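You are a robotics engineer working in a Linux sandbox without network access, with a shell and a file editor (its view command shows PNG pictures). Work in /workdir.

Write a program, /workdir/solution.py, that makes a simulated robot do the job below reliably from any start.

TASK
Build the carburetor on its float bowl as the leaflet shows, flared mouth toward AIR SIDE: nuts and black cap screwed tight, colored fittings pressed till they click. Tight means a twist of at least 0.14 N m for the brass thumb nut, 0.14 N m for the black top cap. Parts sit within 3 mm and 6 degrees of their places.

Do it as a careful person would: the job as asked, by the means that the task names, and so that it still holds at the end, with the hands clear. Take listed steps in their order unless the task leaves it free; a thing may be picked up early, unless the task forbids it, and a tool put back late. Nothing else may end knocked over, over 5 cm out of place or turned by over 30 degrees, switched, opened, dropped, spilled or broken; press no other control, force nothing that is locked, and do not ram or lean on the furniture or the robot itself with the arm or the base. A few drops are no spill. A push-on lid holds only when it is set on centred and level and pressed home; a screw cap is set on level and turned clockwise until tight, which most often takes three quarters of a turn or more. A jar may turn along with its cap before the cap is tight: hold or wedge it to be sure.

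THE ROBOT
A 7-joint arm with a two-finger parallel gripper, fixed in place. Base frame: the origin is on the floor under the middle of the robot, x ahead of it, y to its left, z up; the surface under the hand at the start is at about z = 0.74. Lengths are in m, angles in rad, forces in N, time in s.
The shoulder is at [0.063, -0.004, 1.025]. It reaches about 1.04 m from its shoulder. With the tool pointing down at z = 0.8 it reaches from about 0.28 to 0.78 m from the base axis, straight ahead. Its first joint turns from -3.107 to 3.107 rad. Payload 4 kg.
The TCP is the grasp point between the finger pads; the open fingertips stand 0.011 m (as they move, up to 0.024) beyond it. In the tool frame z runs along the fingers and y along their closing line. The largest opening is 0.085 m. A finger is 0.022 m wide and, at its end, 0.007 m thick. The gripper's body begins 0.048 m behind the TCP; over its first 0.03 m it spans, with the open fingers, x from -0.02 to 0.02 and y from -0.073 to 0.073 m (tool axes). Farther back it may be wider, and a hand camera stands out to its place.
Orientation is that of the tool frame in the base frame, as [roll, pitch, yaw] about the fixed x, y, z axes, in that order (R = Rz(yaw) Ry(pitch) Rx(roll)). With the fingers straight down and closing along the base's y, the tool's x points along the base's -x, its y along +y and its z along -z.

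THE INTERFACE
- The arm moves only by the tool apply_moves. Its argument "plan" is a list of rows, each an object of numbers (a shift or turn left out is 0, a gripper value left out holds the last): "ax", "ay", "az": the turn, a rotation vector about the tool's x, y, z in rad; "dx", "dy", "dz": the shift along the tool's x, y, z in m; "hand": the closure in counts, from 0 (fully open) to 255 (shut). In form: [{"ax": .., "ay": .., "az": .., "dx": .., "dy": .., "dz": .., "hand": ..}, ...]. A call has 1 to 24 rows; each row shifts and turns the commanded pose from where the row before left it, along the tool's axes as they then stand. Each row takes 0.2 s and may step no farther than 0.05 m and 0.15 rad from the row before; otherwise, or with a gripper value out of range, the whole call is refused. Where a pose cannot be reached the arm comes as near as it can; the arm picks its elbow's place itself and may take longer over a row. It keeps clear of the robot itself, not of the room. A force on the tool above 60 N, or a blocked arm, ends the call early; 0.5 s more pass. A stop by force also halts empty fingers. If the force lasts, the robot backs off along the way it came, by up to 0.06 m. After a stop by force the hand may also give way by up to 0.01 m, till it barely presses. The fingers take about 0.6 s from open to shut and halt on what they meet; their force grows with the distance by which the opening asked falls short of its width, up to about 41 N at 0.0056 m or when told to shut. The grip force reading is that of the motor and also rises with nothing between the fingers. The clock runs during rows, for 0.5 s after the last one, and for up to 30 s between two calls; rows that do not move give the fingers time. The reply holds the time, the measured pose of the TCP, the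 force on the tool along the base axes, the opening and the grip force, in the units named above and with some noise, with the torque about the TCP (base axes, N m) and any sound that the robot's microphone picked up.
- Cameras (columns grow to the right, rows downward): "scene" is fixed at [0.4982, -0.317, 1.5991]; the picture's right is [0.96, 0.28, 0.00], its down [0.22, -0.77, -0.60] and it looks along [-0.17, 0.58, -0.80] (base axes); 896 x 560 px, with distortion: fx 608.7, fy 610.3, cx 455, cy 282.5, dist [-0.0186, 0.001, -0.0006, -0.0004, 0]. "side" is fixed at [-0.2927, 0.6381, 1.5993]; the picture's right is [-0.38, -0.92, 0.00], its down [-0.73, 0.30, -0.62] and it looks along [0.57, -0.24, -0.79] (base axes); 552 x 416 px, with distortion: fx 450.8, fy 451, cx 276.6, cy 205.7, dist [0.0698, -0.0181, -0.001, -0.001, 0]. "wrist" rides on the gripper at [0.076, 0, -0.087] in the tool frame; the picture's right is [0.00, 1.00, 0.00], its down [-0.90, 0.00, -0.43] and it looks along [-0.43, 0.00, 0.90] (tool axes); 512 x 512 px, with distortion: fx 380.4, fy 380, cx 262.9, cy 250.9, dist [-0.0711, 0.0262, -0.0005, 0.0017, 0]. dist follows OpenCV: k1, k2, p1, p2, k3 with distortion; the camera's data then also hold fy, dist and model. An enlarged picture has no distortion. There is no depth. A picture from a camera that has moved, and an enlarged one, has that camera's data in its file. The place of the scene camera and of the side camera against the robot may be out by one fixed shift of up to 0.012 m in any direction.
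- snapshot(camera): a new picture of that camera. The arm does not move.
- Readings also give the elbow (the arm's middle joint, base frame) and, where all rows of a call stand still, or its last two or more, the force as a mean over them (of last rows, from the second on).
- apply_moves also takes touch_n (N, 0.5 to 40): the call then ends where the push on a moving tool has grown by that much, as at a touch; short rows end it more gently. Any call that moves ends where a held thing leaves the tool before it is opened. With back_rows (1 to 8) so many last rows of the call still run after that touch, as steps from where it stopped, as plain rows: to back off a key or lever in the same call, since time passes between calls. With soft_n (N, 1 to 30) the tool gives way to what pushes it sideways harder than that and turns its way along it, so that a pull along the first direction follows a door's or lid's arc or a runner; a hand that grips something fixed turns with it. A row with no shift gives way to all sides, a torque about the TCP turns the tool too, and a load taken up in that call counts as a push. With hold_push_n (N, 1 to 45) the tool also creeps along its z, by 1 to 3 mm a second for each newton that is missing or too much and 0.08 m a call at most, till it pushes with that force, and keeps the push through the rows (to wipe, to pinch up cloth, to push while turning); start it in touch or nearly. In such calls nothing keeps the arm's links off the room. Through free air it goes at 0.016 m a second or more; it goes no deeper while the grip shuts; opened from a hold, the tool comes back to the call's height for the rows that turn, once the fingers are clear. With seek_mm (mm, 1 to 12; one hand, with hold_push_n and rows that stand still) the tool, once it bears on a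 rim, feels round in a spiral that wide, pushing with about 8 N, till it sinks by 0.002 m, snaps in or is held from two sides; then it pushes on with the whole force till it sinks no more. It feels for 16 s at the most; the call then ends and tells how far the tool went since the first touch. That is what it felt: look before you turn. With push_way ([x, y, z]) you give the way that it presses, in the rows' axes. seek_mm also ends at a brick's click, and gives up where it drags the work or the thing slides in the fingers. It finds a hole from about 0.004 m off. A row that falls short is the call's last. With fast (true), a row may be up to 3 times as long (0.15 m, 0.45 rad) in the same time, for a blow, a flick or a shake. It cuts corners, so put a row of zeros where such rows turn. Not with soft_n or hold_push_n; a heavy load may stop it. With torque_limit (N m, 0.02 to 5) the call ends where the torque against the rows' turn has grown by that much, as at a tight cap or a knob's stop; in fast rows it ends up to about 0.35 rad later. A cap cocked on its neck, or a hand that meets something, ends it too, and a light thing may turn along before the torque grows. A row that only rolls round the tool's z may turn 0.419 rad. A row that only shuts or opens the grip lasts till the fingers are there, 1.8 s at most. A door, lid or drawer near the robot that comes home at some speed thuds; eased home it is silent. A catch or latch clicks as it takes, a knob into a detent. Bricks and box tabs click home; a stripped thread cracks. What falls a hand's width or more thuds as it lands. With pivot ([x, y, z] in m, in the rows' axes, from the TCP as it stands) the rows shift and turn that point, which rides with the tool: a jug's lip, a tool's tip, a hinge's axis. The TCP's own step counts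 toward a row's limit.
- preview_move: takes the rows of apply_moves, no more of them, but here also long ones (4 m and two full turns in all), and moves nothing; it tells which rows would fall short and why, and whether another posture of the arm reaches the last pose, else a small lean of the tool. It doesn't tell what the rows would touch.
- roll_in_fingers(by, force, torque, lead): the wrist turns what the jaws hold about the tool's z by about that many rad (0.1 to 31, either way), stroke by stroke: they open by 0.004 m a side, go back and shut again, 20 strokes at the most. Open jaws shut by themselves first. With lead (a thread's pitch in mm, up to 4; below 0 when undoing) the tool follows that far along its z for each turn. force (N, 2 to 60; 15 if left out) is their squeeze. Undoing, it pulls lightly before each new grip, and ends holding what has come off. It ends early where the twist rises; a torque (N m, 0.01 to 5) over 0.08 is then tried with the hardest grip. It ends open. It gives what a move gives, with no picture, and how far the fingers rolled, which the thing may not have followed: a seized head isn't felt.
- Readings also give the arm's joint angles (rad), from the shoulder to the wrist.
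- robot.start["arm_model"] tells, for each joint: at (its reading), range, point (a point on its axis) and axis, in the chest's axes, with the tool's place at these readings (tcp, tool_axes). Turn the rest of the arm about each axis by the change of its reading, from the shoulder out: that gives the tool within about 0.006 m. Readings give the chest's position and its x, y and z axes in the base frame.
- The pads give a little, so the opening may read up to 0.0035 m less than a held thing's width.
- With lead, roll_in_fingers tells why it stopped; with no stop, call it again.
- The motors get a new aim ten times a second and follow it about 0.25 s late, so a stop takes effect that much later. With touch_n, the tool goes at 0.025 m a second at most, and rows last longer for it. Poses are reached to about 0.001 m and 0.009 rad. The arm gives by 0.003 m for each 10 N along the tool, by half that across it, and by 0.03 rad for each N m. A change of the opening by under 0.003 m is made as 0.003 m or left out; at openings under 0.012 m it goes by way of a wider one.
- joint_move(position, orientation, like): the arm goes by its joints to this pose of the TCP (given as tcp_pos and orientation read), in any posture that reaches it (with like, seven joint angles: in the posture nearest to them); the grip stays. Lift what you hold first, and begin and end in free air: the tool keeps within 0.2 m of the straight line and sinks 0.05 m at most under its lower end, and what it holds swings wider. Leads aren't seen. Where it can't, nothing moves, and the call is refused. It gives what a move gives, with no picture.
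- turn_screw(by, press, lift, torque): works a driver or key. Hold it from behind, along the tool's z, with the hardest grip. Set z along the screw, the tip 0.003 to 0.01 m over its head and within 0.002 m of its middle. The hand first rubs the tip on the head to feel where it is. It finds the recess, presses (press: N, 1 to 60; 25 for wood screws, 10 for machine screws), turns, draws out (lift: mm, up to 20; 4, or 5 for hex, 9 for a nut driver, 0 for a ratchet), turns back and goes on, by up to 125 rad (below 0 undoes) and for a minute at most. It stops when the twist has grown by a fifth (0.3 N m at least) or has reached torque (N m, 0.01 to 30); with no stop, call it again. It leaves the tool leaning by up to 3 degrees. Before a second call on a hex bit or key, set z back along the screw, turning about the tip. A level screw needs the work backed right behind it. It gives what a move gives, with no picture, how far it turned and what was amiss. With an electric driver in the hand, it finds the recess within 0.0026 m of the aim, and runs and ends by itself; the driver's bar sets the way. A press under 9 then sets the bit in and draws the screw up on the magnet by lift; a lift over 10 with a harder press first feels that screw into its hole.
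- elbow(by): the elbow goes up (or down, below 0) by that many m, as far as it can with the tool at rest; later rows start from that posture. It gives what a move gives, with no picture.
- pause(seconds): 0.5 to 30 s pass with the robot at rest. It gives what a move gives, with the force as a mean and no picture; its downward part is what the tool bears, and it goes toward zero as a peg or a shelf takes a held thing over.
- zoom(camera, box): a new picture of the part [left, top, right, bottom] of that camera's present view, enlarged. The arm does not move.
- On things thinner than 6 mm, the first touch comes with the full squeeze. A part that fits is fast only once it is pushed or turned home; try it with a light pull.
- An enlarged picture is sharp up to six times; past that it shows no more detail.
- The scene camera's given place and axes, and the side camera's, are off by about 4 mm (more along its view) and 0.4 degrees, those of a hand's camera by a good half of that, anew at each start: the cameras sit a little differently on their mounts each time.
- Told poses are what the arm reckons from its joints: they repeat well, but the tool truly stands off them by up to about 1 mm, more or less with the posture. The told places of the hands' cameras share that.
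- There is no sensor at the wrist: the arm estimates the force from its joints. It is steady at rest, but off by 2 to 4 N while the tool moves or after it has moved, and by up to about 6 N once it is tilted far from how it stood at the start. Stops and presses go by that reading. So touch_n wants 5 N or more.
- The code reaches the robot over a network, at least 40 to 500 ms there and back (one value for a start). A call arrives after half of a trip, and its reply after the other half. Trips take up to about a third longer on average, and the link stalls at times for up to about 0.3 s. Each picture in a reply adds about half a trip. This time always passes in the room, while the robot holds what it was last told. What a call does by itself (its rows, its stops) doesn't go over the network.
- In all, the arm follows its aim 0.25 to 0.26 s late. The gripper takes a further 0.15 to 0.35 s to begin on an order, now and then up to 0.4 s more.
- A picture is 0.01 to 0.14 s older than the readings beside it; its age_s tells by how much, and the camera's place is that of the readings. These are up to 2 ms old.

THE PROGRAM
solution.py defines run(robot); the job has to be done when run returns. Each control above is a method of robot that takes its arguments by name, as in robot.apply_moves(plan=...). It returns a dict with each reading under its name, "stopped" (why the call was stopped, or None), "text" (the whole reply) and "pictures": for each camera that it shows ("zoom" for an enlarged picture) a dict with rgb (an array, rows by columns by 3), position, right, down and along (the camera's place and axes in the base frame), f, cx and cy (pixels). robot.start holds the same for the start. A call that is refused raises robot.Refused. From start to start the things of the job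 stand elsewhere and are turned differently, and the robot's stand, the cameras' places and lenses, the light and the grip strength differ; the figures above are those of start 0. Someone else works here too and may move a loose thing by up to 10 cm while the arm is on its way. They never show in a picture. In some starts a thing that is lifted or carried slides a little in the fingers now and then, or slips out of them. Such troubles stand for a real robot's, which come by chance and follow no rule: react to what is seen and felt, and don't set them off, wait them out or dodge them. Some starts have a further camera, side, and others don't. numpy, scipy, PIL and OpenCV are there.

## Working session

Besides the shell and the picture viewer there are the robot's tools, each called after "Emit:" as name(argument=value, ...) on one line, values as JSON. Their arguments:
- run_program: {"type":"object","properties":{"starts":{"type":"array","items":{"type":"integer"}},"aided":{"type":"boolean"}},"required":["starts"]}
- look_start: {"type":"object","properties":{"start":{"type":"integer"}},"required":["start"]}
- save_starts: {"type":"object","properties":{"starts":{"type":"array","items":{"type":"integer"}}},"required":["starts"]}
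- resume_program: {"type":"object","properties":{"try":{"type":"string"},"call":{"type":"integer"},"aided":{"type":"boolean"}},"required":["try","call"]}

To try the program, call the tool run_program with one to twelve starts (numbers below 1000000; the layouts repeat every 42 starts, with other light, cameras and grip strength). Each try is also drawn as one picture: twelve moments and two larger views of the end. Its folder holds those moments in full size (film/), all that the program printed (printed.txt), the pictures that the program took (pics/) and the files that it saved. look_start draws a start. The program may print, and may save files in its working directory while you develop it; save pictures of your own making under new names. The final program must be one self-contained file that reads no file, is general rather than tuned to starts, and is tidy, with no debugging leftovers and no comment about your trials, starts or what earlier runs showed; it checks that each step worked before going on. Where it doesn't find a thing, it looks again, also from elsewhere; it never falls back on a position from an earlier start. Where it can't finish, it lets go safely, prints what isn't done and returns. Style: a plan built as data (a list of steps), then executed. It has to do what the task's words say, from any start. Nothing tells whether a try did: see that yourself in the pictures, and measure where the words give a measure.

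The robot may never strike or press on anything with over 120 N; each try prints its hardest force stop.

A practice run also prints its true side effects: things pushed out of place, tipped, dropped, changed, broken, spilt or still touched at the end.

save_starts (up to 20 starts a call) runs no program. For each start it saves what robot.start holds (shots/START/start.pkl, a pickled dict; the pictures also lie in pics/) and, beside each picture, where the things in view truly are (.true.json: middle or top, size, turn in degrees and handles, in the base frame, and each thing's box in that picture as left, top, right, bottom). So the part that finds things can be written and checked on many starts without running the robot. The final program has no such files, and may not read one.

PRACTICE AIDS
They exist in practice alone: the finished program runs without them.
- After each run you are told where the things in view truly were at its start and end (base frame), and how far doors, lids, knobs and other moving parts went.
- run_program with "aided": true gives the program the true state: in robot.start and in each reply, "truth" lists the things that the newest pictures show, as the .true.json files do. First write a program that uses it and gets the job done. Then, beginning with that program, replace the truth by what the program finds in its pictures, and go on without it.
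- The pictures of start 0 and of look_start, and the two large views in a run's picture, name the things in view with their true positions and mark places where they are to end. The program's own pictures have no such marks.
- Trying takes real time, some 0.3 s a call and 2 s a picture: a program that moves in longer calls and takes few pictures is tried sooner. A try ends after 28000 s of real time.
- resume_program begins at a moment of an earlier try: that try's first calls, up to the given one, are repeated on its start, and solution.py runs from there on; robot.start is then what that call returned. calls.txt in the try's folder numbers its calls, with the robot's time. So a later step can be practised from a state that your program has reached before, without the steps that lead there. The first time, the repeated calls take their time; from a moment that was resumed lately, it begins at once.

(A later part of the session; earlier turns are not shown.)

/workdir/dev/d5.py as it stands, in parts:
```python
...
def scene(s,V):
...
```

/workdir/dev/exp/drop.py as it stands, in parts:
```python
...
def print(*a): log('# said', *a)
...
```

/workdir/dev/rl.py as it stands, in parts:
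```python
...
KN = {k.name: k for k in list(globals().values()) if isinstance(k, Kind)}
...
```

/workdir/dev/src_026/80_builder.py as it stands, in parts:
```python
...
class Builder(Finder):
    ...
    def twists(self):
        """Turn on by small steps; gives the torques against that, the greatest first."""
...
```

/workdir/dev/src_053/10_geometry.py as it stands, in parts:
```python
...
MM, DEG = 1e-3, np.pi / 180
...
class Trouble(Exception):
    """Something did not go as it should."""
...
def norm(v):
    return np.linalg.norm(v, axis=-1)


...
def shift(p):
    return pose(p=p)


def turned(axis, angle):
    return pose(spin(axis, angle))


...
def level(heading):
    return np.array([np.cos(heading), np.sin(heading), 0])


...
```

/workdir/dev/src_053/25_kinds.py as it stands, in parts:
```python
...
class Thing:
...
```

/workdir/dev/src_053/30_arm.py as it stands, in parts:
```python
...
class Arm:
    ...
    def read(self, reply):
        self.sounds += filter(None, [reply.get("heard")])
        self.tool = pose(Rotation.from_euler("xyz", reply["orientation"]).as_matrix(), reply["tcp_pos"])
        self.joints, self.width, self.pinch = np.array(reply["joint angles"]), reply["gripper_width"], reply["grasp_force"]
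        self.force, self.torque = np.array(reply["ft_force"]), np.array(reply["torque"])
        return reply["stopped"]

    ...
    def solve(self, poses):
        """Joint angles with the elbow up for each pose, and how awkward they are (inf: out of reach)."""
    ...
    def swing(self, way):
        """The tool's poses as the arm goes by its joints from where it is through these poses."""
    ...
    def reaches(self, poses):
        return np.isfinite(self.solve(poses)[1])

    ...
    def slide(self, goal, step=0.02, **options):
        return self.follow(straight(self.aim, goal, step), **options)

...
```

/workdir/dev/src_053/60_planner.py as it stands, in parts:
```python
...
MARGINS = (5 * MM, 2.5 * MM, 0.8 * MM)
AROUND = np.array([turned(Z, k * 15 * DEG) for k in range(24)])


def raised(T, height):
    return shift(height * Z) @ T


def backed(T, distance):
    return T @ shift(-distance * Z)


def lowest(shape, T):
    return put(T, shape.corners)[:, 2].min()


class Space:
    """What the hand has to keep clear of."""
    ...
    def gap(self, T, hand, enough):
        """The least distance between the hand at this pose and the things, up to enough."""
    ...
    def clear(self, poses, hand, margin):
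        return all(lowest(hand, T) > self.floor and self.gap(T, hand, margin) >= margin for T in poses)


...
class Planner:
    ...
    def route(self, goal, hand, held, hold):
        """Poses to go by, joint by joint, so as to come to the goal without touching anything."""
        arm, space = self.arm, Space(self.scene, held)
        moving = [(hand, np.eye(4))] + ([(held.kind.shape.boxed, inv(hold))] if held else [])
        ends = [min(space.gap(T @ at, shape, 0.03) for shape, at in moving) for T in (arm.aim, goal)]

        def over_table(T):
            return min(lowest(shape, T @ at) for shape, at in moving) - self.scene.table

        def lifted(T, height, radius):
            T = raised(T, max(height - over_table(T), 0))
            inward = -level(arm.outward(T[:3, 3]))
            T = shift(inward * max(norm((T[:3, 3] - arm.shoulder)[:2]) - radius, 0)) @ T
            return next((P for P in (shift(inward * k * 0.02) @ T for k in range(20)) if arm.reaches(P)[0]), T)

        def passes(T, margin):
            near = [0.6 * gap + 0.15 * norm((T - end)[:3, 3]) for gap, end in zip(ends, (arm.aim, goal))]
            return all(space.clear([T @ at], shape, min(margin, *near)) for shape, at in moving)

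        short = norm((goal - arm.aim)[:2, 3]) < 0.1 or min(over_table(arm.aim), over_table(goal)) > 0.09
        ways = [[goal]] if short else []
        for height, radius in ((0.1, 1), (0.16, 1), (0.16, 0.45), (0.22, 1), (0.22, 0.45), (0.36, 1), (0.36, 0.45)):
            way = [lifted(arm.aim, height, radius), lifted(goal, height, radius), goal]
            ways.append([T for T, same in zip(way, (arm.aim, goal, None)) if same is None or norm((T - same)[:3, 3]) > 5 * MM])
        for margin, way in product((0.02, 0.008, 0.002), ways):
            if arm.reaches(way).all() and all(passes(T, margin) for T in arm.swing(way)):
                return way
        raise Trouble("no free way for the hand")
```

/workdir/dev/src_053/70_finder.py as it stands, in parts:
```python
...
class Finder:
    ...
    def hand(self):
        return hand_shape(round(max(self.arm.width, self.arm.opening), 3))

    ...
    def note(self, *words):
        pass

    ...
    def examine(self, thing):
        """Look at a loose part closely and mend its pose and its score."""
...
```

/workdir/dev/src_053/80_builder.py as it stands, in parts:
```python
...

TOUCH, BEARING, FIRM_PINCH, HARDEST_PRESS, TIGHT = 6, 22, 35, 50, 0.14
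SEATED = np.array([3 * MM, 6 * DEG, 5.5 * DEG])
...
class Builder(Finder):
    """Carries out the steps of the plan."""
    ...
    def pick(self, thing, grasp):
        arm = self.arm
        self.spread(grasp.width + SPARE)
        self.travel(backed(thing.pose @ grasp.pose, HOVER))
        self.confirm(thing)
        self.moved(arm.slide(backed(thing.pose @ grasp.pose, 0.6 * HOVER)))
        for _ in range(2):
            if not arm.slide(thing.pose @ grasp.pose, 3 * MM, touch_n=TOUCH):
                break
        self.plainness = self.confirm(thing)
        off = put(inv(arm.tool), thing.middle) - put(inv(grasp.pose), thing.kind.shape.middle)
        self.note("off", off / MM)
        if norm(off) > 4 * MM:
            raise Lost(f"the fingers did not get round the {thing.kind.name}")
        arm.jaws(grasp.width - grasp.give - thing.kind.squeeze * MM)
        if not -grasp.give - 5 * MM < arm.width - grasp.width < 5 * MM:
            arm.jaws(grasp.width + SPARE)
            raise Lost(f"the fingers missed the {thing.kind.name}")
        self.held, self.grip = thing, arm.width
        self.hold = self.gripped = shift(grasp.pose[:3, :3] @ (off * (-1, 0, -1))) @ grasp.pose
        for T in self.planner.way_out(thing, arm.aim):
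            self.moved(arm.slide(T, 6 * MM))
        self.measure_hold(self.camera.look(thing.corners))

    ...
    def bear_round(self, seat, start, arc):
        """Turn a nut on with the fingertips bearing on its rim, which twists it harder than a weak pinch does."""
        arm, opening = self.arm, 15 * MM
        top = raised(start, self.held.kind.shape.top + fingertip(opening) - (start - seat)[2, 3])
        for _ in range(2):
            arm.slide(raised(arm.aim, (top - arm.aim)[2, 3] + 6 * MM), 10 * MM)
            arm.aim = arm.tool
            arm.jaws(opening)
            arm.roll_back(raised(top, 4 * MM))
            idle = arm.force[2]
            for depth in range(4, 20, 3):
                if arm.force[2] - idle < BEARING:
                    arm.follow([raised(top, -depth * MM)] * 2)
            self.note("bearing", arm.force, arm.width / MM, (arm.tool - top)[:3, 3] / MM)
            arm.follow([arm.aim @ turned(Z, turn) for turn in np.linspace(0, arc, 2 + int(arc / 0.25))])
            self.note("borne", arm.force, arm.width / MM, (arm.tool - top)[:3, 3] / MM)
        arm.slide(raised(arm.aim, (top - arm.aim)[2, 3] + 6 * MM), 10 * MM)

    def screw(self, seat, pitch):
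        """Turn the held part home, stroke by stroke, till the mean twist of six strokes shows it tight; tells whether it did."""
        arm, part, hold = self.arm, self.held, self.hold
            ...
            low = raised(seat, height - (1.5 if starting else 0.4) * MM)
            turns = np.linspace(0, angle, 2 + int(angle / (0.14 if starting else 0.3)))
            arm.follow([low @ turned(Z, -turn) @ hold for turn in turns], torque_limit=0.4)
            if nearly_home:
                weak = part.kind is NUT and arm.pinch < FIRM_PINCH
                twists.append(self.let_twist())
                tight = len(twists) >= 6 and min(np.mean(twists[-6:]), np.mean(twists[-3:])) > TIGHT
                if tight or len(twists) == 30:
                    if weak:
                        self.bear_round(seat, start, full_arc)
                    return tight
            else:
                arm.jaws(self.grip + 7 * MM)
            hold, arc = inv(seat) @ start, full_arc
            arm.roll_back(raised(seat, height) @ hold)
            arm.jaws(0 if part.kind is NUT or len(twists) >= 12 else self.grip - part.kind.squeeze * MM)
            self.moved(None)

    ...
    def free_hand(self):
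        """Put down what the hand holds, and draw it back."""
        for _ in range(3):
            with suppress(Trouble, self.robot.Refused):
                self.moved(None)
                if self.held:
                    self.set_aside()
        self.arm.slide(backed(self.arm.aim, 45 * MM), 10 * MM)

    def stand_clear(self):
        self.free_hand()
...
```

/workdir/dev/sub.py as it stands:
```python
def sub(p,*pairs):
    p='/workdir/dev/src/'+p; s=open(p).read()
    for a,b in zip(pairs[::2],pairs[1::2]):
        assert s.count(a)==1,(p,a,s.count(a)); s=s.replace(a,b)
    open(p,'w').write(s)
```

```bash
cd /workdir; cat > dev/stub.py <<'E'
"offline Builder from a saved state"
exec(open('/workdir/dev/rl.py').read())
class Robot:
    class Refused(Exception): pass
    def __init__(s, start): s.start = start
def load(run, name):
    st = pickle.loads(zlib.decompress(open(sorted(glob.glob('/workdir/runs/%s*' % run))[0] + '/' + name + '.state', 'rb').read()))
    b = Builder(Robot(st['start'])); b.scene.things = [Thing(KN[k], *r) for k, *r in st['things']]
    vars(b.scene).update(st['scene']); vars(b.camera).update(st['cam']); vars(b.arm).update(st['arm']); vars(b).update(st['own'])
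    b.held = None if st.get('held') is None else b.scene.things[st['held']]
    return b
def goto(b, T):
    b.arm.aim = b.arm.tool = T; b.arm.joints = b.arm.solve(T)[0][0]
E
cat > dev/r1.py <<'E'
exec(open('/workdir/dev/stub.py').read())
for run, name in (('055_start59', 'line143'), ('055_start129', 'line135')):
    b = load(run, name); arm = b.arm; part = b.held
    print(run, 'joints', arm.joints, 'solved', arm.solve(arm.aim), 'limits', arm.limits[:, 1])
    part.pose = b.seat_; b.held = None; arm.width = arm.opening = 0.03
    q0 = arm.joints
    T = backed(b.seat_ @ b.hold, 0.045); goto(b, T); print(T, arm.solve(T))
    space = Space(b.scene); hand = b.hand(); print('gap', space.gap(T, hand, 0.05), lowest(hand, T) - b.scene.table)
    for h in (0.02, 0.05, 0.08, 0.1, 0.15): P = raised(T, h); print(h, arm.solve(P), space.gap(P, hand, 0.05))
    goals = []
    def travel(goal): goals.append(goal); raise Trouble('x')
    b.travel = travel
    try: b.examine(part)
    except Trouble: pass
    goal = goals[0]; print('goal', goal[:3, 3], goal[:3, 2], arm.solve(goal))
    try: print(b.planner.route(goal, hand, None, None))
    except Trouble as t: print(t)
    for P in arm.swing([goal])[::4]: print(P[:3, 3], P[:3, 2], '%.3f %.3f' % (space.gap(P, hand, 0.05), lowest(hand, P) - b.scene.table))
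E
python3 dev/r1.py
```

```text
055_start59 joints [-0.02  1.28 -0.07  1.12 -0.82  1.45  2.47] solved (array([[ 0.01,  1.28,  0.  ,  1.11, -0.88,  1.48,  2.49]]), array([0.28])) limits [3.05 2.2  3.05 2.53 3.05 2.04 3.05]
[[-0.24  0.88 -0.41  0.57]
 [ 0.44  0.48  0.76  0.21]
 [ 0.87 -0.   -0.5   0.78]
 [ 0.    0.    0.    1.  ]] (array([[-0.04,  1.27, -0.  ,  1.03, -0.84,  1.57,  2.45]]), array([0.31]))
gap 0.015412643156468923 0.022566894769923795
0.02 (array([[-0.04,  1.24, -0.  ,  1.04, -0.84,  1.58,  2.43]]), array([0.32])) 0.013759874889262957
0.05 (array([[-0.04,  1.19, -0.  ,  1.06, -0.84,  1.61,  2.4 ]]), array([0.33])) 0.00675525335627325
0.08 (array([[-0.04,  1.14, -0.  ,  1.06, -0.84,  1.64,  2.37]]), array([0.36])) 0.0
0.1 (array([[-0.04,  1.11, -0.  ,  1.06, -0.84,  1.66,  2.35]]), array([0.38])) 0.011453696664258927
0.15 (array([[-0.04,  1.03, -0.  ,  1.04, -0.85,  1.72,  2.28]]), array([0.46])) 0.05
goal [0.54 0.27 0.85] [ 0.  0. -1.] (array([[ 0.51,  0.76,  0.  ,  1.39, -0.  ,  0.99,  1.03]]), array([0.02]))
no free way for the hand
[0.57 0.21 0.78] [-0.42  0.75 -0.51] 0.016 0.022
[0.56 0.21 0.78] [-0.43  0.71 -0.55] 0.017 0.018
[0.56 0.22 0.78] [-0.44  0.67 -0.59] 0.010 0.015
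[0.55 0.22 0.78] [-0.45  0.63 -0.63] 0.004 0.013
[0.55 0.22 0.78] [-0.45  0.59 -0.67] 0.000 0.011
[0.54 0.23 0.78] [-0.45  0.55 -0.7 ] 0.000 0.010
[0.54 0.23 0.78] [-0.45  0.5  -0.74] 0.000 0.009
[0.54 0.23 0.78] [-0.44  0.46 -0.77] 0.000 0.009
[0.53 0.23 0.78] [-0.43  0.41 -0.8 ] 0.000 0.010
[0.53 0.23 0.78] [-0.42  0.37 -0.83] 0.000 0.011
[0.53 0.24 0.78] [-0.4   0.33 -0.86] 0.000 0.014
[0.53 0.24 0.79] [-0.38  0.29 -0.88] 0.000 0.017
[0.53 0.24 0.79] [-0.35  0.25 -0.9 ] 0.000 0.020
[0.53 0.24 0.79] [-0.32  0.21 -0.92] 0.000 0.025
[0.53 0.24 0.8 ] [-0.29  0.17 -0.94] 0.002 0.030
[0.53 0.24 0.8 ] [-0.26  0.14 -0.96] 0.007 0.035
[0.53 0.25 0.81] [-0.22  0.11 -0.97] 0.013 0.042
[0.53 0.25 0.82] [-0.18  0.08 -0.98] 0.020 0.049
[0.54 0.25 0.82] [-0.14  0.06 -0.99] 0.028 0.057
[0.54 0.26 0.83] [-0.1   0.04 -0.99] 0.036 0.065
[0.54 0.26 0.84] [-0.06  0.02 -1.  ] 0.045 0.074
[0.54 0.27 0.85] [-0.01  0.   -1.  ] 0.050 0.084
055_start129 joints [ 1.03  1.5   1.08  1.15 -0.16  1.25 -1.87] solved (array([[ 0.6 ,  1.27,  0.  ,  1.13,  0.88,  1.48, -2.49]]), array([0.28])) limits [3.05 2.2  3.05 2.53 3.05 2.04 3.05]
[[ 0.06 -0.99  0.09  0.59]
 [-0.5  -0.11 -0.86  0.12]
 [ 0.87  0.   -0.5   0.78]
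 [ 0.    0.    0.    1.  ]] (array([[ 0.65,  1.27,  0.  ,  1.04,  0.84,  1.56, -2.45]]), array([0.31]))
gap 0.004209360029210666 0.023326918455300327
0.02 (array([[ 0.65,  1.23,  0.  ,  1.06,  0.84,  1.58, -2.44]]), array([0.31])) 0.012466884141127893
0.05 (array([[ 0.65,  1.18,  0.  ,  1.07,  0.84,  1.6 , -2.41]]), array([0.33])) 0.04142308603119474
0.08 (array([[ 0.65,  1.13,  0.  ,  1.07,  0.84,  1.63, -2.37]]), array([0.35])) 0.05
0.1 (array([[ 0.65,  1.1 ,  0.  ,  1.07,  0.84,  1.65, -2.35]]), array([0.38])) 0.05
0.15 (array([[ 0.65,  1.03,  0.  ,  1.06,  0.85,  1.71, -2.28]]), array([0.45])) 0.05
goal [0.6  0.05 0.84] [ 0. -0. -1.] (array([[ 0.09,  0.75,  0.  ,  1.42,  0.  ,  0.96, -1.03]]), array([0.02]))
[array([[ 0.06, -0.99,  0.09,  0.59],
       [-0.5 , -0.11, -0.86,  0.12],
       [ 0.87,  0.  , -0.5 ,  0.86],
       [ 0.  ,  0.  ,  0.  ,  1.  ]]), array([[ 0.59, -0.81,  0.  ,  0.6 ],
       [-0.81, -0.59, -0.  ,  0.05],
       [ 0.  ,  0.  , -1.  ,  0.86],
       [ 0.  ,  0.  ,  0.  ,  1.  ]]), array([[ 0.59, -0.81,  0.  ,  0.6 ],
       [-0.81, -0.59, -0.  ,  0.05],
       [ 0.  ,  0.  , -1.  ,  0.84],
       [ 0.  ,  0.  ,  0.  ,  1.  ]])]
[0.59 0.12 0.78] [ 0.09 -0.86 -0.51] 0.004 0.022
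[0.59 0.11 0.78] [ 0.05 -0.83 -0.55] 0.004 0.019
[0.59 0.1  0.78] [ 0.02 -0.81 -0.59] 0.008 0.015
[0.59 0.1  0.78] [-0.01 -0.78 -0.63] 0.003 0.013
[0.58 0.09 0.78] [-0.04 -0.74 -0.67] 0.000 0.011
[0.58 0.09 0.78] [-0.06 -0.71 -0.7 ] 0.000 0.009
[0.58 0.08 0.78] [-0.08 -0.67 -0.74] 0.000 0.008
[0.58 0.08 0.78] [-0.1  -0.63 -0.77] 0.000 0.008
[0.58 0.08 0.78] [-0.12 -0.59 -0.8 ] 0.000 0.009
[0.58 0.08 0.78] [-0.13 -0.55 -0.83] 0.000 0.010
[0.58 0.07 0.78] [-0.14 -0.5  -0.85] 0.000 0.012
[0.58 0.07 0.78] [-0.15 -0.45 -0.88] 0.000 0.014
[0.58 0.07 0.79] [-0.15 -0.41 -0.9 ] 0.000 0.017
[0.58 0.07 0.79] [-0.15 -0.36 -0.92] 0.000 0.021
[0.58 0.07 0.79] [-0.14 -0.32 -0.94] 0.000 0.026
[0.58 0.07 0.8 ] [-0.14 -0.27 -0.95] 0.003 0.031
[0.58 0.07 0.8 ] [-0.12 -0.22 -0.97] 0.009 0.037
[0.59 0.06 0.81] [-0.11 -0.18 -0.98] 0.015 0.044
[0.59 0.06 0.82] [-0.09 -0.14 -0.99] 0.022 0.051
[0.59 0.06 0.82] [-0.07 -0.09 -0.99] 0.030 0.059
[0.6  0.06 0.83] [-0.04 -0.05 -1.  ] 0.038 0.068
[0.6  0.05 0.84] [-0.01 -0.02 -1.  ] 0.047 0.077
```

View /workdir/runs/053_start165/film.png

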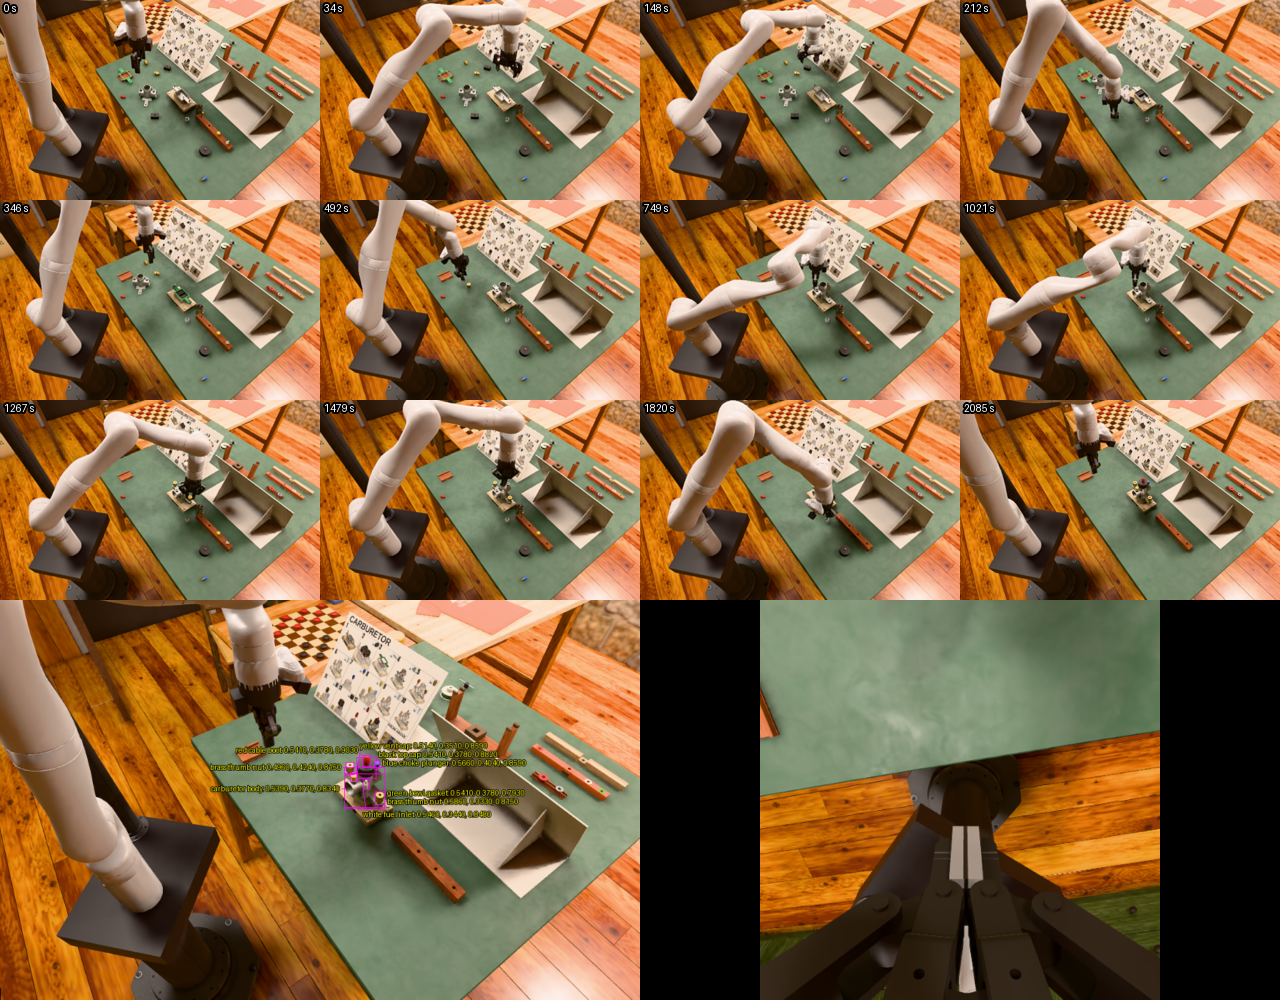

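```bash
cd /workdir; grep -h REFUSED runs/04[0-8]*/log.txt runs/05*/log.txt | cut -c1-130 | sed 's/[0-9.-]\+/N/g' | sort | uniq -c | sort -rn | head; grep -B3 -A3 REFUSED runs/055_start129/log.txt | cut -c1-250 | head -30; grep -h 'out of reach' runs/04[0-8]*/log.txt runs/05[0-2]*/log.txt | wc -l
```

```text
     51   N joint_move REFUSED it found no way there; nothing moved [ N  N  N   N  N  N N] [ N  N N  N  N  N N
     42   N joint_move REFUSED it found no way there; nothing moved [ N  N  N   N  N  N N] [ N  N N   N  N  N N
     39   N joint_move REFUSED it found no way there; nothing moved [ N  N  N   N  N  N  N] [ N  N N   N  N  N N
     22   N joint_move REFUSED it found no way there; nothing moved [ N  N  N   N  N  N  N] [ N  N N  N  N  N N
     13   N joint_move REFUSED it found no way there; nothing moved [ N  N   N   N  N  N N] [ N  N N   N  N  N  N
     12   N joint_move REFUSED it found no way there; nothing moved [ N  N  N   N  N  N N] [ N  N  N   N  N  N N
     11   N joint_move REFUSED it found no way there; nothing moved [ N   N  N   N  N  N N] [ N  N N  N  N  N N
      7   N joint_move REFUSED it found no way there; nothing moved [ N  N  N   N  N  N N] [N N N  N N N N]
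      5   N joint_move REFUSED it found no way there; nothing moved [N N N  N N N N] [ N  N N  N  N  N  N]
      5   N joint_move REFUSED it found no way there; nothing moved [N N N  N N N N] [ N  N N   N  N   N N]
  10 joint {} z=410.5 F=[-0.4  0.7 -0.6] tz=0.120 w=85.2 g=0  
  12 joint {} z=410.9 F=[ 1.   1.3 -1. ] tz=0.040 w=85.2 g=0  
  14 joint {} z=410.7 F=[-0.5  0.5  0.4] tz=0.070 w=85.2 g=0  
  - joint_move REFUSED it found no way there; nothing moved [ 1.8  0.2  0.   1.5  0.1  1.  -0.2] [ 1.6  0.3 -0.1  1.4  0.2  0.7 -0.2]
  16 apply {'n': 12} z=390.0 F=[-1.2  1.4  1.3] tz=0.050 w=85.2 g=0  
  18 joint {} z=389.6 F=[-1.1  1.5  1.5] tz=-0.010 w=85.2 g=0  
  22 joint {} z=193.4 F=[-0.4  1.5  1.7] tz=-0.090 w=85.2 g=0  
--
  128 apply {'n': 6} z=68.7 F=[ 0.3  0.3 -3.2] tz=-0.050 w=22.1 g=47  
# hold 1.00 [0.  0.  0.1 0.  0.1 0. ]
#   err [-0.3  0.6 -1.9] tilt 90/90 
  - joint_move REFUSED it found no way there; nothing moved [ 0.6  1.2  0.   1.1  0.9  1.5 -2.5] [0.5 0.8 0.  1.7 0.9 0.6 1.4]
  130 apply {'n': 24} z=37.7 F=[-1.1  0.9 -1.5] tz=-0.170 w=22.1 g=47  
  131 apply {'n': 17} z=35.4 F=[-0.8 -1.9 -2.3] tz=-0.210 w=22.1 g=46  
# hold 0.98 [ 0.2  0.  -0.   0.   0.1  0. ]
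53
```

```bash
cd /workdir; python3 - <<'E'
import sys; sys.path.insert(0,'dev')
from sub import sub
sub('60_planner.py', """        short = norm((goal - arm.aim)[:2, 3]) < 0.1 or min(over_table(arm.aim), over_table(goal)) > 0.09
        ways = [[goal]] if short else []
        for height, radius in ((0.1, 1), (0.16, 1), (0.16, 0.45), (0.22, 1), (0.22, 0.45), (0.36, 1), (0.36, 0.45)):
            way = [lifted(arm.aim, height, radius), lifted(goal, height, radius), goal]
            ways.append([T for T, same in zip(way, (arm.aim, goal, None)) if same is None or norm((T - same)[:3, 3]) > 5 * MM])
        for margin, way in product((0.02, 0.008, 0.002), ways):
            if arm.reaches(way).all() and all(passes(T, margin) for T in arm.swing(way)):
                return way
        raise Trouble("no free way for the hand")
""", """        def apart(T, other):
            return [T] if norm((T - other)[:3, 3]) > 5 * MM else []

        def ways(start, end):
            short = norm((end - start)[:2, 3]) < 0.1 or min(over_table(start), over_table(end)) > 0.09
            middles = [[]] * int(short) + [apart(lifted(start, *how), start) + apart(lifted(end, *how), end) for how in FLIGHTS]
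            return [apart(start, arm.aim) + middle + apart(end, goal) + [goal] for middle in middles]

        plain = product((0.02, 0.008, 0.002), ways(arm.aim, goal))
        detours = ((margin, way) for margin, aside in product((0.008, 0.002), SIDESTEPS)
                   for way in ways(aside @ arm.aim, goal) + ways(arm.aim, aside @ goal))
        for margin, way in chain(plain, detours):
            if arm.reaches(way).all() and all(passes(T, margin) for T in arm.swing(way)):
                return way
        raise Trouble("no free way for the hand")
""", """AROUND = np.array([turned(Z, k * 15 * DEG) for k in range(24)])
""", """AROUND = np.array([turned(Z, k * 15 * DEG) for k in range(24)])
FLIGHTS = ((0.1, 1), (0.16, 1), (0.16, 0.45), (0.22, 1), (0.22, 0.45), (0.36, 1), (0.36, 0.45))  # height and farthest reach
SIDESTEPS = [shift(far * level(k * 45 * DEG) + up * Z) for far, up, k in product((0.04, 0.09), (0.01, 0.04), range(8))]
""")
sub('80_builder.py', """        self.arm.slide(backed(self.arm.aim, 45 * MM), 10 * MM)

    def stand_clear""", """        back, space, hand = backed(self.arm.aim, 45 * MM), Space(self.scene, self.held), self.hand()
        if self.arm.reaches(back)[0] and space.clear([back], hand, space.gap(self.arm.aim, hand, 5 * MM)):
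            self.arm.slide(back, 10 * MM)

    def stand_clear""",
"""        \"\"\"Put down what the hand holds, and draw it back.\"\"\"""", """        \"\"\"Put down what the hand holds, and draw it back if there is room behind it.\"\"\"""")
E
cat >> dev/r1.py <<'E'
    import time
    b = load(run, name); t0 = time.time(); b.arm.width = b.arm.opening = 0.03; b.held = None
    try: w = b.planner.route(goal, hand, None, None); print('true joints', [P[:3, 3] for P in w], time.time() - t0)
    except Trouble as t: print('true joints', t, time.time() - t0)
E
python3 dev/r1.py | grep -vE '^\[0\.[0-9]+ +0\.[0-9]+ +0\.[0-9]+ *\] \[|^0\.' | cut -c1-200
```

```text
055_start59 joints [-0.02  1.28 -0.07  1.12 -0.82  1.45  2.47] solved (array([[ 0.01,  1.28,  0.  ,  1.11, -0.88,  1.48,  2.49]]), array([0.28])) limits [3.05 2.2  3.05 2.53 3.05 2.04 3.05]
[[-0.24  0.88 -0.41  0.57]
 [ 0.44  0.48  0.76  0.21]
 [ 0.87 -0.   -0.5   0.78]
 [ 0.    0.    0.    1.  ]] (array([[-0.04,  1.27, -0.  ,  1.03, -0.84,  1.57,  2.45]]), array([0.31]))
gap 0.015412643156468923 0.022566894769923795
goal [0.54 0.27 0.85] [ 0.  0. -1.] (array([[ 0.51,  0.76,  0.  ,  1.39, -0.  ,  0.99,  1.03]]), array([0.02]))
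[array([[-0.24,  0.88, -0.41,  0.53],
       [ 0.44,  0.48,  0.76,  0.21],
       [ 0.87, -0.  , -0.5 ,  0.79],
       [ 0.  ,  0.  ,  0.  ,  1.  ]]), array([[-0.24,  0.88, -0.41,  0.53],
       [ 0.44,  0.48,  0.76,  0.21],
       [ 0.87, -0.  , -0.5 ,  0.86],
       [ 0.  ,  0.  ,  0.  ,  1.  ]]), array([[ 0.03,  1.  ,  0.  ,  0.54],
       [ 1.  , -0.03,  0.  ,  0.27],
       [ 0.  ,  0.  , -1.  ,  0.86],
       [ 0.  ,  0.  ,  0.  ,  1.  ]]), array([[ 0.03,  1.  ,  0.  ,  0.54],
       [ 1.  , -0.03,  0.  ,  0.27],
       [ 0.  ,  0.  , -1.  ,  0.85],
       [ 0.  ,  0.  ,  0.  ,  1.  ]])]
true joints [array([0.46, 0.2 , 1.12]), array([0.45, 0.22, 1.12]), array([0.54, 0.27, 0.85])] 0.2535378932952881
055_start129 joints [ 1.03  1.5   1.08  1.15 -0.16  1.25 -1.87] solved (array([[ 0.6 ,  1.27,  0.  ,  1.13,  0.88,  1.48, -2.49]]), array([0.28])) limits [3.05 2.2  3.05 2.53 3.05 2.04 3.05]
[[ 0.06 -0.99  0.09  0.59]
 [-0.5  -0.11 -0.86  0.12]
 [ 0.87  0.   -0.5   0.78]
 [ 0.    0.    0.    1.  ]] (array([[ 0.65,  1.27,  0.  ,  1.04,  0.84,  1.56, -2.45]]), array([0.31]))
gap 0.004209360029210666 0.023326918455300327
goal [0.6  0.05 0.84] [ 0. -0. -1.] (array([[ 0.09,  0.75,  0.  ,  1.42,  0.  ,  0.96, -1.03]]), array([0.02]))
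[array([[ 0.06, -0.99,  0.09,  0.59],
       [-0.5 , -0.11, -0.86,  0.12],
       [ 0.87,  0.  , -0.5 ,  0.86],
       [ 0.  ,  0.  ,  0.  ,  1.  ]]), array([[ 0.59, -0.81,  0.  ,  0.6 ],
       [-0.81, -0.59, -0.  ,  0.05],
       [ 0.  ,  0.  , -1.  ,  0.86],
       [ 0.  ,  0.  ,  0.  ,  1.  ]]), array([[ 0.59, -0.81,  0.  ,  0.6 ],
       [-0.81, -0.59, -0.  ,  0.05],
       [ 0.  ,  0.  , -1.  ,  0.84],
       [ 0.  ,  0.  ,  0.  ,  1.  ]])]
true joints no free way for the hand 13.299854278564453
```

```bash
cd /workdir; python3 - <<'E'
import sys; sys.path.insert(0,'dev')
from sub import sub
sub('80_builder.py', "6, 22, 35, 50, 0.14", "6, 22, 42, 50, 0.14",
'''which twists it harder than a weak pinch does."""
        arm, opening = self.arm, 15 * MM
''', '''which twists it as hard as the firmest pinch does.

        Tells whether they bore on it through two whole strokes.
        """
        arm, opening, strokes = self.arm, 15 * MM, []
''',
'''        for _ in range(2):
            arm.slide(raised(arm.aim, (top - arm.aim)[2, 3] + 6 * MM), 10 * MM)
            arm.aim = arm.tool
''', '''        while sum(strokes) < 2 and len(strokes) < 6:
            arm.slide(raised(arm.aim, (top - arm.aim)[2, 3] + 6 * MM), 10 * MM)
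            arm.aim = arm.tool
''',
'''            self.note("borne", arm.force, arm.width / MM, (arm.tool - top)[:3, 3] / MM)
        arm.slide(raised(arm.aim, (top - arm.aim)[2, 3] + 6 * MM), 10 * MM)
''', '''            self.note("borne", arm.force, arm.width / MM, (arm.tool - top)[:3, 3] / MM)
            strokes.append(arm.force[2] - idle > 0.6 * BEARING)
        arm.slide(raised(arm.aim, (top - arm.aim)[2, 3] + 6 * MM), 10 * MM)
        return sum(strokes) == 2
''',
'''                    if weak:
                        self.bear_round(seat, start, full_arc)
                    return tight
''', '''                    borne = weak and self.bear_round(seat, start, full_arc)
                    return tight or borne and np.mean(twists[-15:]) > TIGHT / 2
''')
E
cat dev/src/50_scene.py
```

```text
# ---------------------------------------------------------- what stands where

FARTHEST = 1.0


def grown(mask, pixels):
    size = 2 * max(int(round(pixels)), 1) + 1
    return cv2.dilate(mask.astype(np.uint8), cv2.getStructuringElement(cv2.MORPH_ELLIPSE, (size, size))) > 0


def explained(view, things):
    """The pixels that show these things or the hand."""
    known = view.blind > 0
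    for thing in things:
        shape, depth = thing.kind.shape, view.depth(thing.middle)
        beyond_frame = (abs(view.pixels(thing.middle) - view.size / 2) - view.size / 2).max()
        if depth > 0.03 and beyond_frame < 2 * shape.reach * view.focal / depth:
            layer = view.draw(shape, thing.pose)
            known |= grown(layer > 0, max(3 * MM, 0.04 * shape.reach) * view.focal / depth) & np.any(
                [view.colours[colour] for colour in shape.colours if colour in view.colours], axis=0)
            if not any(colour in ("teak", "wood") for colour in shape.colours):
                known |= grown(layer > 0, 2 * MM * view.focal / depth) & ~view.colours["mint"]
    return known


class Outline:
    """Compares a kind's coloured outline with one spot of a picture."""

    def __init__(self, view, kind, point, play, others):
        self.shape = kind.shape
        radius = 1.15 * self.shape.reach + play
        count = int(np.clip(2 * radius / (0.8 * MM), 64, 160))
        self.view, self.pixel = view.patch(point, radius, count), 2 * radius / count
        self.play = max(int(play / self.pixel), 1)
        self.free = ~explained(self.view, others)
        self.masks = {number + 1: self.view.colours[colour] & self.free
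                      for number, colour in enumerate(self.shape.colours) if colour in self.view.colours}

    def match(self, T):
        """How well it matches at best near this pose (0 to 1), the share of it in sight, and the pixel of its middle."""
        def overlap(mask, stencil):
            inner = stencil[self.play:-self.play, self.play:-self.play]
            return cv2.matchTemplate(mask.astype(np.float32), inner.astype(np.float32), cv2.TM_CCORR)

        layer = self.view.draw(self.shape, T)
        if "mirror" in self.shape.colours and abs(T[2, 2]) < 0.5:  # lying, it mirrors the room instead of the table
            layer[layer > 0] = 1 + self.shape.colours.index("dusk")
        inside = np.isin(layer, list(self.masks))
        rim = grown(inside, max(4 * MM, 0.15 * self.shape.reach) / self.pixel) & (layer == 0)
        hit = sum(overlap(mask, layer == number) for number, mask in self.masks.items())
        sight, whole = overlap(self.free, inside), inside.sum() + 1
        score = hit / (0.7 * sight + 0.3 * whole + overlap(np.any(list(self.masks.values()), axis=0), rim))
        row, column = np.unravel_index(score.argmax(), score.shape)
        return score[row, column], sight[row, column] / whole, self.view.pixels(put(T, self.shape.middle)) + (column, row) - self.play

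    def centroid(self):
        """The pixel in the middle of all that has the kind's colours."""
        return np.vstack([self.view.size / 2, np.argwhere(np.any(list(self.masks.values()), axis=0))[:, ::-1]]).mean(0)

    def settle(self, T):
        """The score and the pose of the best match, with the thing shifted on its level."""
        score, _, pixel = self.match(T)
        middle = put(T, self.shape.middle)
        return score, shift(self.view.ground(pixel, middle[2]) - middle) @ T


def swung(T, shape, angle):
    """The pose turned about the upright through the shape's middle."""
    return about(put(T, shape.middle), Z, angle) @ T


def perches(thing, views, others):
    """The poses that match the views best, of all that a thing can have when it leans or lies on something."""
    kind, middle, random = thing.kind, thing.middle, np.random.default_rng(0)
    for play in (25 * MM, 15 * MM, 10 * MM):
        outlines = [Outline(view, kind, middle, play, others) for view in views]
        middle = crossing([outline.view for outline in outlines], [outline.centroid() for outline in outlines], middle)
    turns = Rotation.random(600 if kind.sides else 150, random).as_matrix()
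    for play, keep, spread in ((20 * MM, 12, 12), (10 * MM, 8, 6), (8 * MM, 4, 3), (6 * MM, 4, 0)):
        outlines, found = [Outline(view, kind, middle, play, others) for view in views], []
        for R in turns:
            scores, _, pixels = zip(*(outline.match(pose(R, middle - R @ kind.shape.middle)) for outline in outlines))
            point = crossing([outline.view for outline in outlines], pixels, middle)
            miss = max(norm(outline.view.pixels(point) - pixel) * outline.pixel for outline, pixel in zip(outlines, pixels))
            found.append((np.mean(scores) / (1 + (2 * miss / play) ** 2), R, point))
        found = sorted(found, key=lambda entry: -entry[0])[:keep]
        middle = found[0][2]
        turns = [spin(random.normal(size=3), spread * DEG * bool(k)) @ R for _, R, _ in found for k in range(12)]
    return [pose(R, point - R @ kind.shape.middle) for _, R, point in found]


class Scene:
    """The table, which lies at or near the given point, the things known on it, and points on whatever else stands there."""

    def __init__(self, near):
        self.near, self.table, self.things = near, 0.74, []
        self.top, self.clutter = np.zeros((0, 3)), np.zeros((0, 3))

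    def the(self, kind):
        return next((thing for thing in self.things if thing.kind is kind), None)

    def others(self, thing):
        return [other for other in self.things if other is not thing]

    def loose_at(self, thing):
        """The loose things that this one may have been taken for."""
        return [other for other in self.things if other.loose and norm((other.middle - thing.middle)[:2]) < 12 * MM
                and (other.kind is GASKET) == (thing.kind is GASKET)]

    def enter(self, thing):
        """Add a thing, in place of any loose one that was thought to be there."""
        self.things = [other for other in self.things if other not in self.loose_at(thing)] + [thing]

    @contextmanager
    def supposing(self, thing):
        things = self.things
        self.enter(thing)
        try:
            yield
        finally:
            self.things = things

    def hole(self, number):
        rack = self.the(RACK)
        return put(rack.pose, np.array([RACK_HOLES[number], 0, RACK_TOP]) * MM)

    def on_table(self, points, margin=0.0):
        planes = ConvexHull(self.top[:, :2]).equations
        return (points[..., :2] @ planes[:, :2].T + planes[:, 2]).max(-1) < -margin

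    def find_table(self, views):
        """Take the nearest green patch of the table's level for its top; gives the top's tone in these views."""
        cells = grid(np.arange(-1.2, 1.2, 0.02), np.arange(-1.2, 1.2, 0.02), [self.table])
        tints = np.array([[view.sample(view.tint[..., k] * (view.blind == 0), view.pixels(cells)) for view in views]
                          for k in range(3)])
        red, blue, light = tints
        green = (red < -0.04) & (-0.55 < blue) & (blue < 0) & (light > 3.8)
        patches = ndimage.label(ndimage.binary_opening(green.any(0).reshape(120, 120)))[0].ravel()
        if not patches.any():
            raise Trouble("no table is in sight")
        nearness = np.exp(-(norm((cells - self.near)[:, :2]) / 0.3) ** 2)
        top = patches == 1 + np.bincount(patches, nearness)[1:].argmax()
        self.top = np.unique(np.vstack([self.top, cells[top]]), axis=0)
        return np.median(tints[:, green & top], axis=1)

    def seeds(self, view, kind, others):
        """Pixels amid blobs of the kind's colour that lie on the table, the likeliest first."""
        known = explained(view, others)
        mask = view.colours[kind.colour] & ~known
        if kind is STAND:
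            places = grid(*[np.arange(-FARTHEST, FARTHEST, 0.12)] * 2, [self.table + kind.shape.middle[2]])
            found = view.pixels(places[self.on_table(places, -0.05)])
            return found[view.sample(cv2.blur(mask.astype(np.float32), (15, 15)), found) > 0.5]
        pixel = view.depth(view.ground(view.size / 2, self.table)) / view.focal
        own = 1 + kind.shape.colours.index(kind.colour)
        sample = view.patch(view.ground(view.size / 2, self.table), kind.shape.reach * 1.5, 64)
        area = (sample.draw(kind.shape, shift(view.ground(view.size / 2, self.table)) @ kind.rests[0]) == own).mean()
        area *= (3 * kind.shape.reach / pixel) ** 2
        near, wide = (2 * int(n * kind.shape.reach / pixel) + 1 for n in (0.75, 1.5))
        ground = cv2.blur((view.colours["table"] | known & (view.blind == 0)).astype(np.float32), (wide + 8, wide + 8))
        blobs, seeds = ndimage.label(mask & ~view.colours["table"])[0], []
        apart = (blobs > 0) & (np.bincount(blobs.ravel())[blobs] < near ** 2 * 2)
        for layer in (apart, mask):
            amount = cv2.GaussianBlur(cv2.blur(layer.astype(np.float32), (near, near)), (0, 0), near / 6) * near ** 2
            peaks = (amount == cv2.dilate(amount, np.ones((near, near)))) & (amount > 0.08 * area) & (ground > 0.3)
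            found = np.argwhere(peaks)[np.argsort(-np.minimum(amount[peaks] / area, 0.5) - ground[peaks]), ::-1]
            places = view.ground(found, self.table + kind.shape.middle[2])
            found = found[self.on_table(places, -0.02) & (norm(places[:, :2]) < FARTHEST)][:6]
            seeds += [pixel for pixel in found if all(norm(pixel - other) > near / 4 for other in seeds)]
        return seeds

    def poses_at(self, view, pixel, kind):
        """The rests that a thing can have with its middle at this pixel, and whether it is free to shift there."""
        poses = []
        for support in (0, CRADLE_TOP * MM) if kind is GASKET else (0,):
            for rest in kind.rests:
                middle = view.ground(pixel, self.table + support + put(rest, kind.shape.middle)[2])
                if support or not any(fixed.kind in (BOWL, RACK, CRADLE) and fixed.covers(middle) for fixed in self.things):
                    poses.append(shift((*middle[:2], self.table + support)) @ rest)
        for number in range(len(RACK_HOLES)) if kind.peg and self.the(RACK) else ():
            T = shift(self.hole(number) - kind.peg * MM * Z)
            head = put(T, kind.shape.middle * 1.4)
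            if norm(view.ground(pixel, head[2]) - head) < 20 * MM:
                poses.append(T)
        return poses

    def match_at(self, view, pixel, kind, others):
        """The best pose for each way to rest at this pixel, as things with their scores."""
        shape, found = kind.shape, []
        for T in self.poses_at(view, pixel, kind):
            play = 4 * MM + (0 if kind.peg and T[2, 2] > 0.99 else 0.5 * shape.reach)
            rounds = [np.arange(0, 180 if kind.sides == 2 else 360, 15), (-10, -5, 0, 5, 10), (-3, 0, 3)]
            for angles in [(0,)] if kind.sides == 0 and abs(T[2, 2]) > 0.99 else rounds:
                outline = Outline(view, kind, put(T, shape.middle), play, others)
                score, T = max((outline.settle(swung(T, shape, angle * DEG)) for angle in angles), key=lambda pair: pair[0])
                play = max(0.4 * play, 3 * MM)
            found.append(Thing(kind, T, score))
        return found

    def spot(self, kind, views, others):
        """Likely places of a thing of this kind, the best first."""
        found, tried = [], []
        seeds = [(view, pixel) for view in views for pixel in self.seeds(view, kind, others)]
        for view, pixel in sorted(seeds, key=lambda seed: norm(seed[1] - seed[0].size * (0.5, 0.4))):
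            place = view.ground(pixel, self.table + kind.shape.middle[2])
            if sum(norm(place - earlier) < 0.6 * kind.shape.reach for earlier in tried) < 2:
                tried.append(place)
                found += [thing for thing in self.match_at(view, pixel, kind, others) if thing.score > 0.25]
        found = sorted(found, key=lambda thing: -thing.score)[:20]
        for thing in found:
            thing.score = self.likeness(thing, views, others)
        return sorted(found, key=lambda thing: -thing.score)

    def likeness(self, thing, views, others):
        """How well the views that show its place agree with a thing (0 to 1)."""
        total, weights = 0, 0.1
        for view in views:
            if view.depth(thing.middle) > 0.05 and (abs(view.pixels(thing.middle) / view.size - 0.5) < 0.5).all():
                score, sight, _ = Outline(view, thing.kind, thing.middle, 3 * MM, others).match(thing.pose)
                total, weights = total + sight ** 2 * score, weights + sight ** 2
        return total / weights

    def find_stand(self, views, steady):
        """A leaflet stand whose edges show in the steady views and which covers no bare table, or None."""
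        found = []
        for guess in self.spot(STAND, views, self.things)[:6:2]:
            for aside, angle in ((0, 0), (80, 0), (-80, 0), (0, 15), (0, -15)):
                T, met = fit(STAND.shape, guess.pose @ shift(aside * MM * X) @ turned(Z, angle * DEG), steady,
                             (30, 30, 0, 0, 0, 5), reaches=(30, 30, 20, 20, 10, 10, 5, 3, 2))
                bare = np.concatenate([view.colours["no paper"][(view.draw(STAND.shape, T) > 0) & (view.blind == 0)]
                                       for view in steady])
                found.append(Thing(STAND, T, met - 10 * bare.sum() / (len(bare) + 1), False))
        return max((stand for stand in found if stand.score > 0.45), key=lambda stand: stand.score, default=None)

    def carve(self, views):
        """Keep as clutter the space over the table that no view shows to be free."""
        cell = 10 * MM
        low, high = self.top.min(0), self.top.max(0)
        axes = np.arange(low[0], high[0], cell), np.arange(low[1], high[1], cell), self.table + np.arange(cell / 2, 0.34, cell)
        points = grid(*axes)
        left = np.flatnonzero(np.repeat(self.on_table(points[::len(axes[2])], 0.02), len(axes[2])))
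        for view, doubt in views:
            free = view.colours["table"] & (view.blind == 0)
            for thing in self.things:
                free |= grown(view.draw(thing.kind.shape, thing.pose), doubt * view.focal / max(view.depth(thing.middle), 0.2))
            free = cv2.morphologyEx(free.astype(np.uint8), cv2.MORPH_CLOSE, np.ones((2, 2))) & (view.blind == 0)
            room = view.sample(cv2.distanceTransform(free, cv2.DIST_L2, 3), view.pixels(points[left]))
            left = left[room * view.depth(points[left]) / view.focal < doubt]
        solid = np.zeros([len(axis) for axis in axes], bool)
        solid.flat[left] = True
        solid = np.logical_and.accumulate(solid, axis=2)
        self.clutter = points[(solid & ~ndimage.binary_erosion(solid)).ravel()]
```

```bash
cd /workdir; cat dev/slips.py; grep -h 'slipped out' runs/0{26,30,31,32,40,41,42,43,44,46,49,53}_*/printed.txt | sort | uniq -c | sort -rn; ls -d runs/0{26,30,31,32,40,41,42,43,44,46,49,53}_* | wc -l; for f in runs/0{26,30,31,32,40,41,42,44,46}_*/log.txt; do grep -B3 'trouble.*slipped' $f | grep -E 'z=' | tail -2 | cut -c1-75 | sed "s|^|$(echo $f | cut -c6-17)|"; done | head -60
```

```text
import re,glob,sys,numpy as np
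for d in sorted(glob.glob('/workdir/runs/%s*'%sys.argv[1]),key=lambda d:int(d.split('start')[1])):
    L=open(d+'/log.txt').read().split('\n'); step=None; n=0; said=0
    for i,l in enumerate(L):
        if l.startswith('=='): step=' '.join(l.split()[1:4]); said=0
        m=re.match(r'  (\d+) ',l)
        if m: n=int(m[1])
        if l.startswith('# grasp'): said=0; first=None
        if l.startswith('# hold'):
            v=[float(x) for x in re.findall(r'-?\d+\.?\d*',l)]; e=L[i+1] if 'err' in L[i+1] else ''
            ev=[float(x) for x in re.findall(r'-?\d+\.?\d*',e)]
            first=first or v[0]
            bad=v[0]<.6 or v[0]<.75*first or np.linalg.norm(v[1:4])>2 or np.linalg.norm(v[4:])>3.5 or ev and (np.linalg.norm(np.array(ev[:3])+(0,0,1.2))>3 or abs(ev[3]-ev[4])>3)
            if bad and said<2: said+=1; print(d.split('start')[1],step,n+1,'%.2f'%first,l[7:],e[4:])
      7 first thumb nut: the thumb nut slipped out of the fingers
      6 second thumb nut: the thumb nut slipped out of the fingers
      1 slide in the tower: the throttle slide slipped out of the fingers
      1 gasket over the studs: the gasket slipped out of the fingers
129
026_start10/  402 joint {} z=142.2 F=[-1.   1.   4.6] tz=-0.100 w=12.1 g=0 the held thi
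026_start4/l  676 apply {'n': 2} z=104.7 F=[  4.7   4.8 -15.3] tz=0.100 w=22.4 g=29  
026_start4/l  677 apply {'n': 6} z=139.5 F=[-0.4 -1.3 -1.9] tz=-0.050 w=11.7 g=0 stoppe
031_start28/  304 apply {'n': 5} z=21.9 F=[ 2.7 -2.   0. ] tz=0.320 w=14.1 g=0 stopped 
040_start57/  437 apply {'n': 2} z=40.4 F=[ 1.6 -1.4  0.6] tz=-0.260 w=19.8 g=2  
040_start57/  438 apply {'n': 6} z=45.5 F=[-0.5 -0.9  0.3] tz=-0.170 w=0.0 g=19 stopped
041_start53/  161 apply {'n': 2} z=38.7 F=[-0.4  0.6 -0.4] tz=-0.230 w=22.0 g=42  
041_start53/  162 apply {'n': 6} z=70.1 F=[ 2.1 -1.7  0.4] tz=-0.010 w=0.0 g=33 stopped
046_start126  820 apply {'n': 2} z=79.4 F=[-0.7  0.7  0.7] tz=0.060 w=32.0 g=39  
046_start126  821 apply {'n': 6} z=113.9 F=[-1.3  0.1  2. ] tz=0.050 w=24.0 g=0 stoppedgrep: runs/042_*/log.txt: No such file or directory
```

```bash
cd /workdir; for f in runs/0{26,30,31,32,40,41,44,46}_*/log.txt; do if grep -q 'trouble.*nut slipped' $f; then echo "## $f"; grep -B16 'trouble.*nut slipped' $f | grep -E '^# (grasp|hold|off)|hand|trouble' | cut -c1-100; fi; done; cat runs/0{40,41,44,46}_*/log.txt | awk '/^== /{s=$2} (s==4||s==5) && /^# grasp/{print $3,$4,$5,$6}' | sort | uniq -c | sort -rn | head -12; grep -l 'nut slipped' runs/*/printed.txt | tr '\n' ' '
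```

```text
## runs/026_start10/log.txt
# grasp (22, 0, 16.0, 0, 0)
  390 apply {'n': 1, 'hand': 156} z=44.7 F=[ 0.3 -1.6 -0.3] tz=0.140 w=32.8 g=0  
# off [ 0.4  0.8 -0.4]
  398 apply {'n': 1, 'hand': 213} z=38.5 F=[-3.3  0.5  1. ] tz=0.040 w=21.6 g=35  
# hold 0.98 [ 0.   0.  -0.  -0.2 -0.2 -0. ]
# trouble the thumb nut slipped out of the fingers
## runs/026_start4/log.txt
# trouble the thumb nut does not sit in its place
# grasp (22, 0, 16.0, 0, 0)
  669 apply {'n': 1, 'hand': 156} z=175.9 F=[ 0.6 -0.2 -2.2] tz=0.100 w=32.8 g=0  
# off [-0.8  0.   0.4]
  675 apply {'n': 1, 'hand': 213} z=104.7 F=[-0.3  0.5  0.4] tz=0.090 w=22.4 g=30  
# trouble the thumb nut slipped out of the fingers
## runs/031_start28/log.txt
# off [0.2 0.2 0.3]
  296 apply {'n': 1, 'hand': 213} z=27.9 F=[ 1.3 -0.7  0.6] tz=0.320 w=21.8 g=42  
# hold 1.00 [-0.4  0.3 -0.6  0.1 -0.1  0.1]
# hold 0.99 [-0.2  0.3  0.1  0.1 -0.9  0.1]
# trouble the thumb nut slipped out of the fingers
## runs/040_start57/log.txt
# grasp (22, -90, 11.5, 4, 0) 0
  430 apply {'n': 1, 'hand': 156} z=102.9 F=[0.  0.6 1.7] tz=-0.210 w=33.1 g=0  
# off [-0.2 -0.6 -0.1]
  436 apply {'n': 1, 'hand': 255} z=30.4 F=[ 1.9 -0.4  1.1] tz=-0.290 w=22.0 g=26  
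# trouble the thumb nut slipped out of the fingers
## runs/041_start53/log.txt
# grasp (22, -60, 11.5, 2.5, 0) 0
  154 apply {'n': 1, 'hand': 156} z=105.4 F=[ 2.  -2.1  0.2] tz=0.000 w=33.6 g=0  
# off [ 0.7  1.3 -0.1]
  160 apply {'n': 1, 'hand': 255} z=29.3 F=[ 0.7 -1.4  1.9] tz=0.080 w=22.0 g=42  
# trouble the thumb nut slipped out of the fingers
     62 (22, 0, 16.0, 0,
     44 (22, -60, 11.5, 2.5,
     13 (22, -60, 11.5, -1.2,
     11 (22, -90, 11.5, 4,
      7 (22, -60, 11.5, 4,
      3 (22, 90, 11.5, 4,
      2 (22, 105, 11.5, 6,
      1 (22, 90, 11.5, 6,
      1 (22, -60, 10.0, 0,
      1 (22, -45, 8.5, 0,
      1 () 0.01  
runs/026_start10/printed.txt runs/026_start4/printed.txt runs/031_start28/printed.txt runs/040_start57/printed.txt runs/041_start53/printed.txt runs/042_start104/printed.txt runs/043_start33/printed.txt runs/043_start36/printed.txt runs/043_start40/printed.txt runs/049_start152/printed.txt runs/053_start164/printed.txt runs/053_start166/printed.txt 
```

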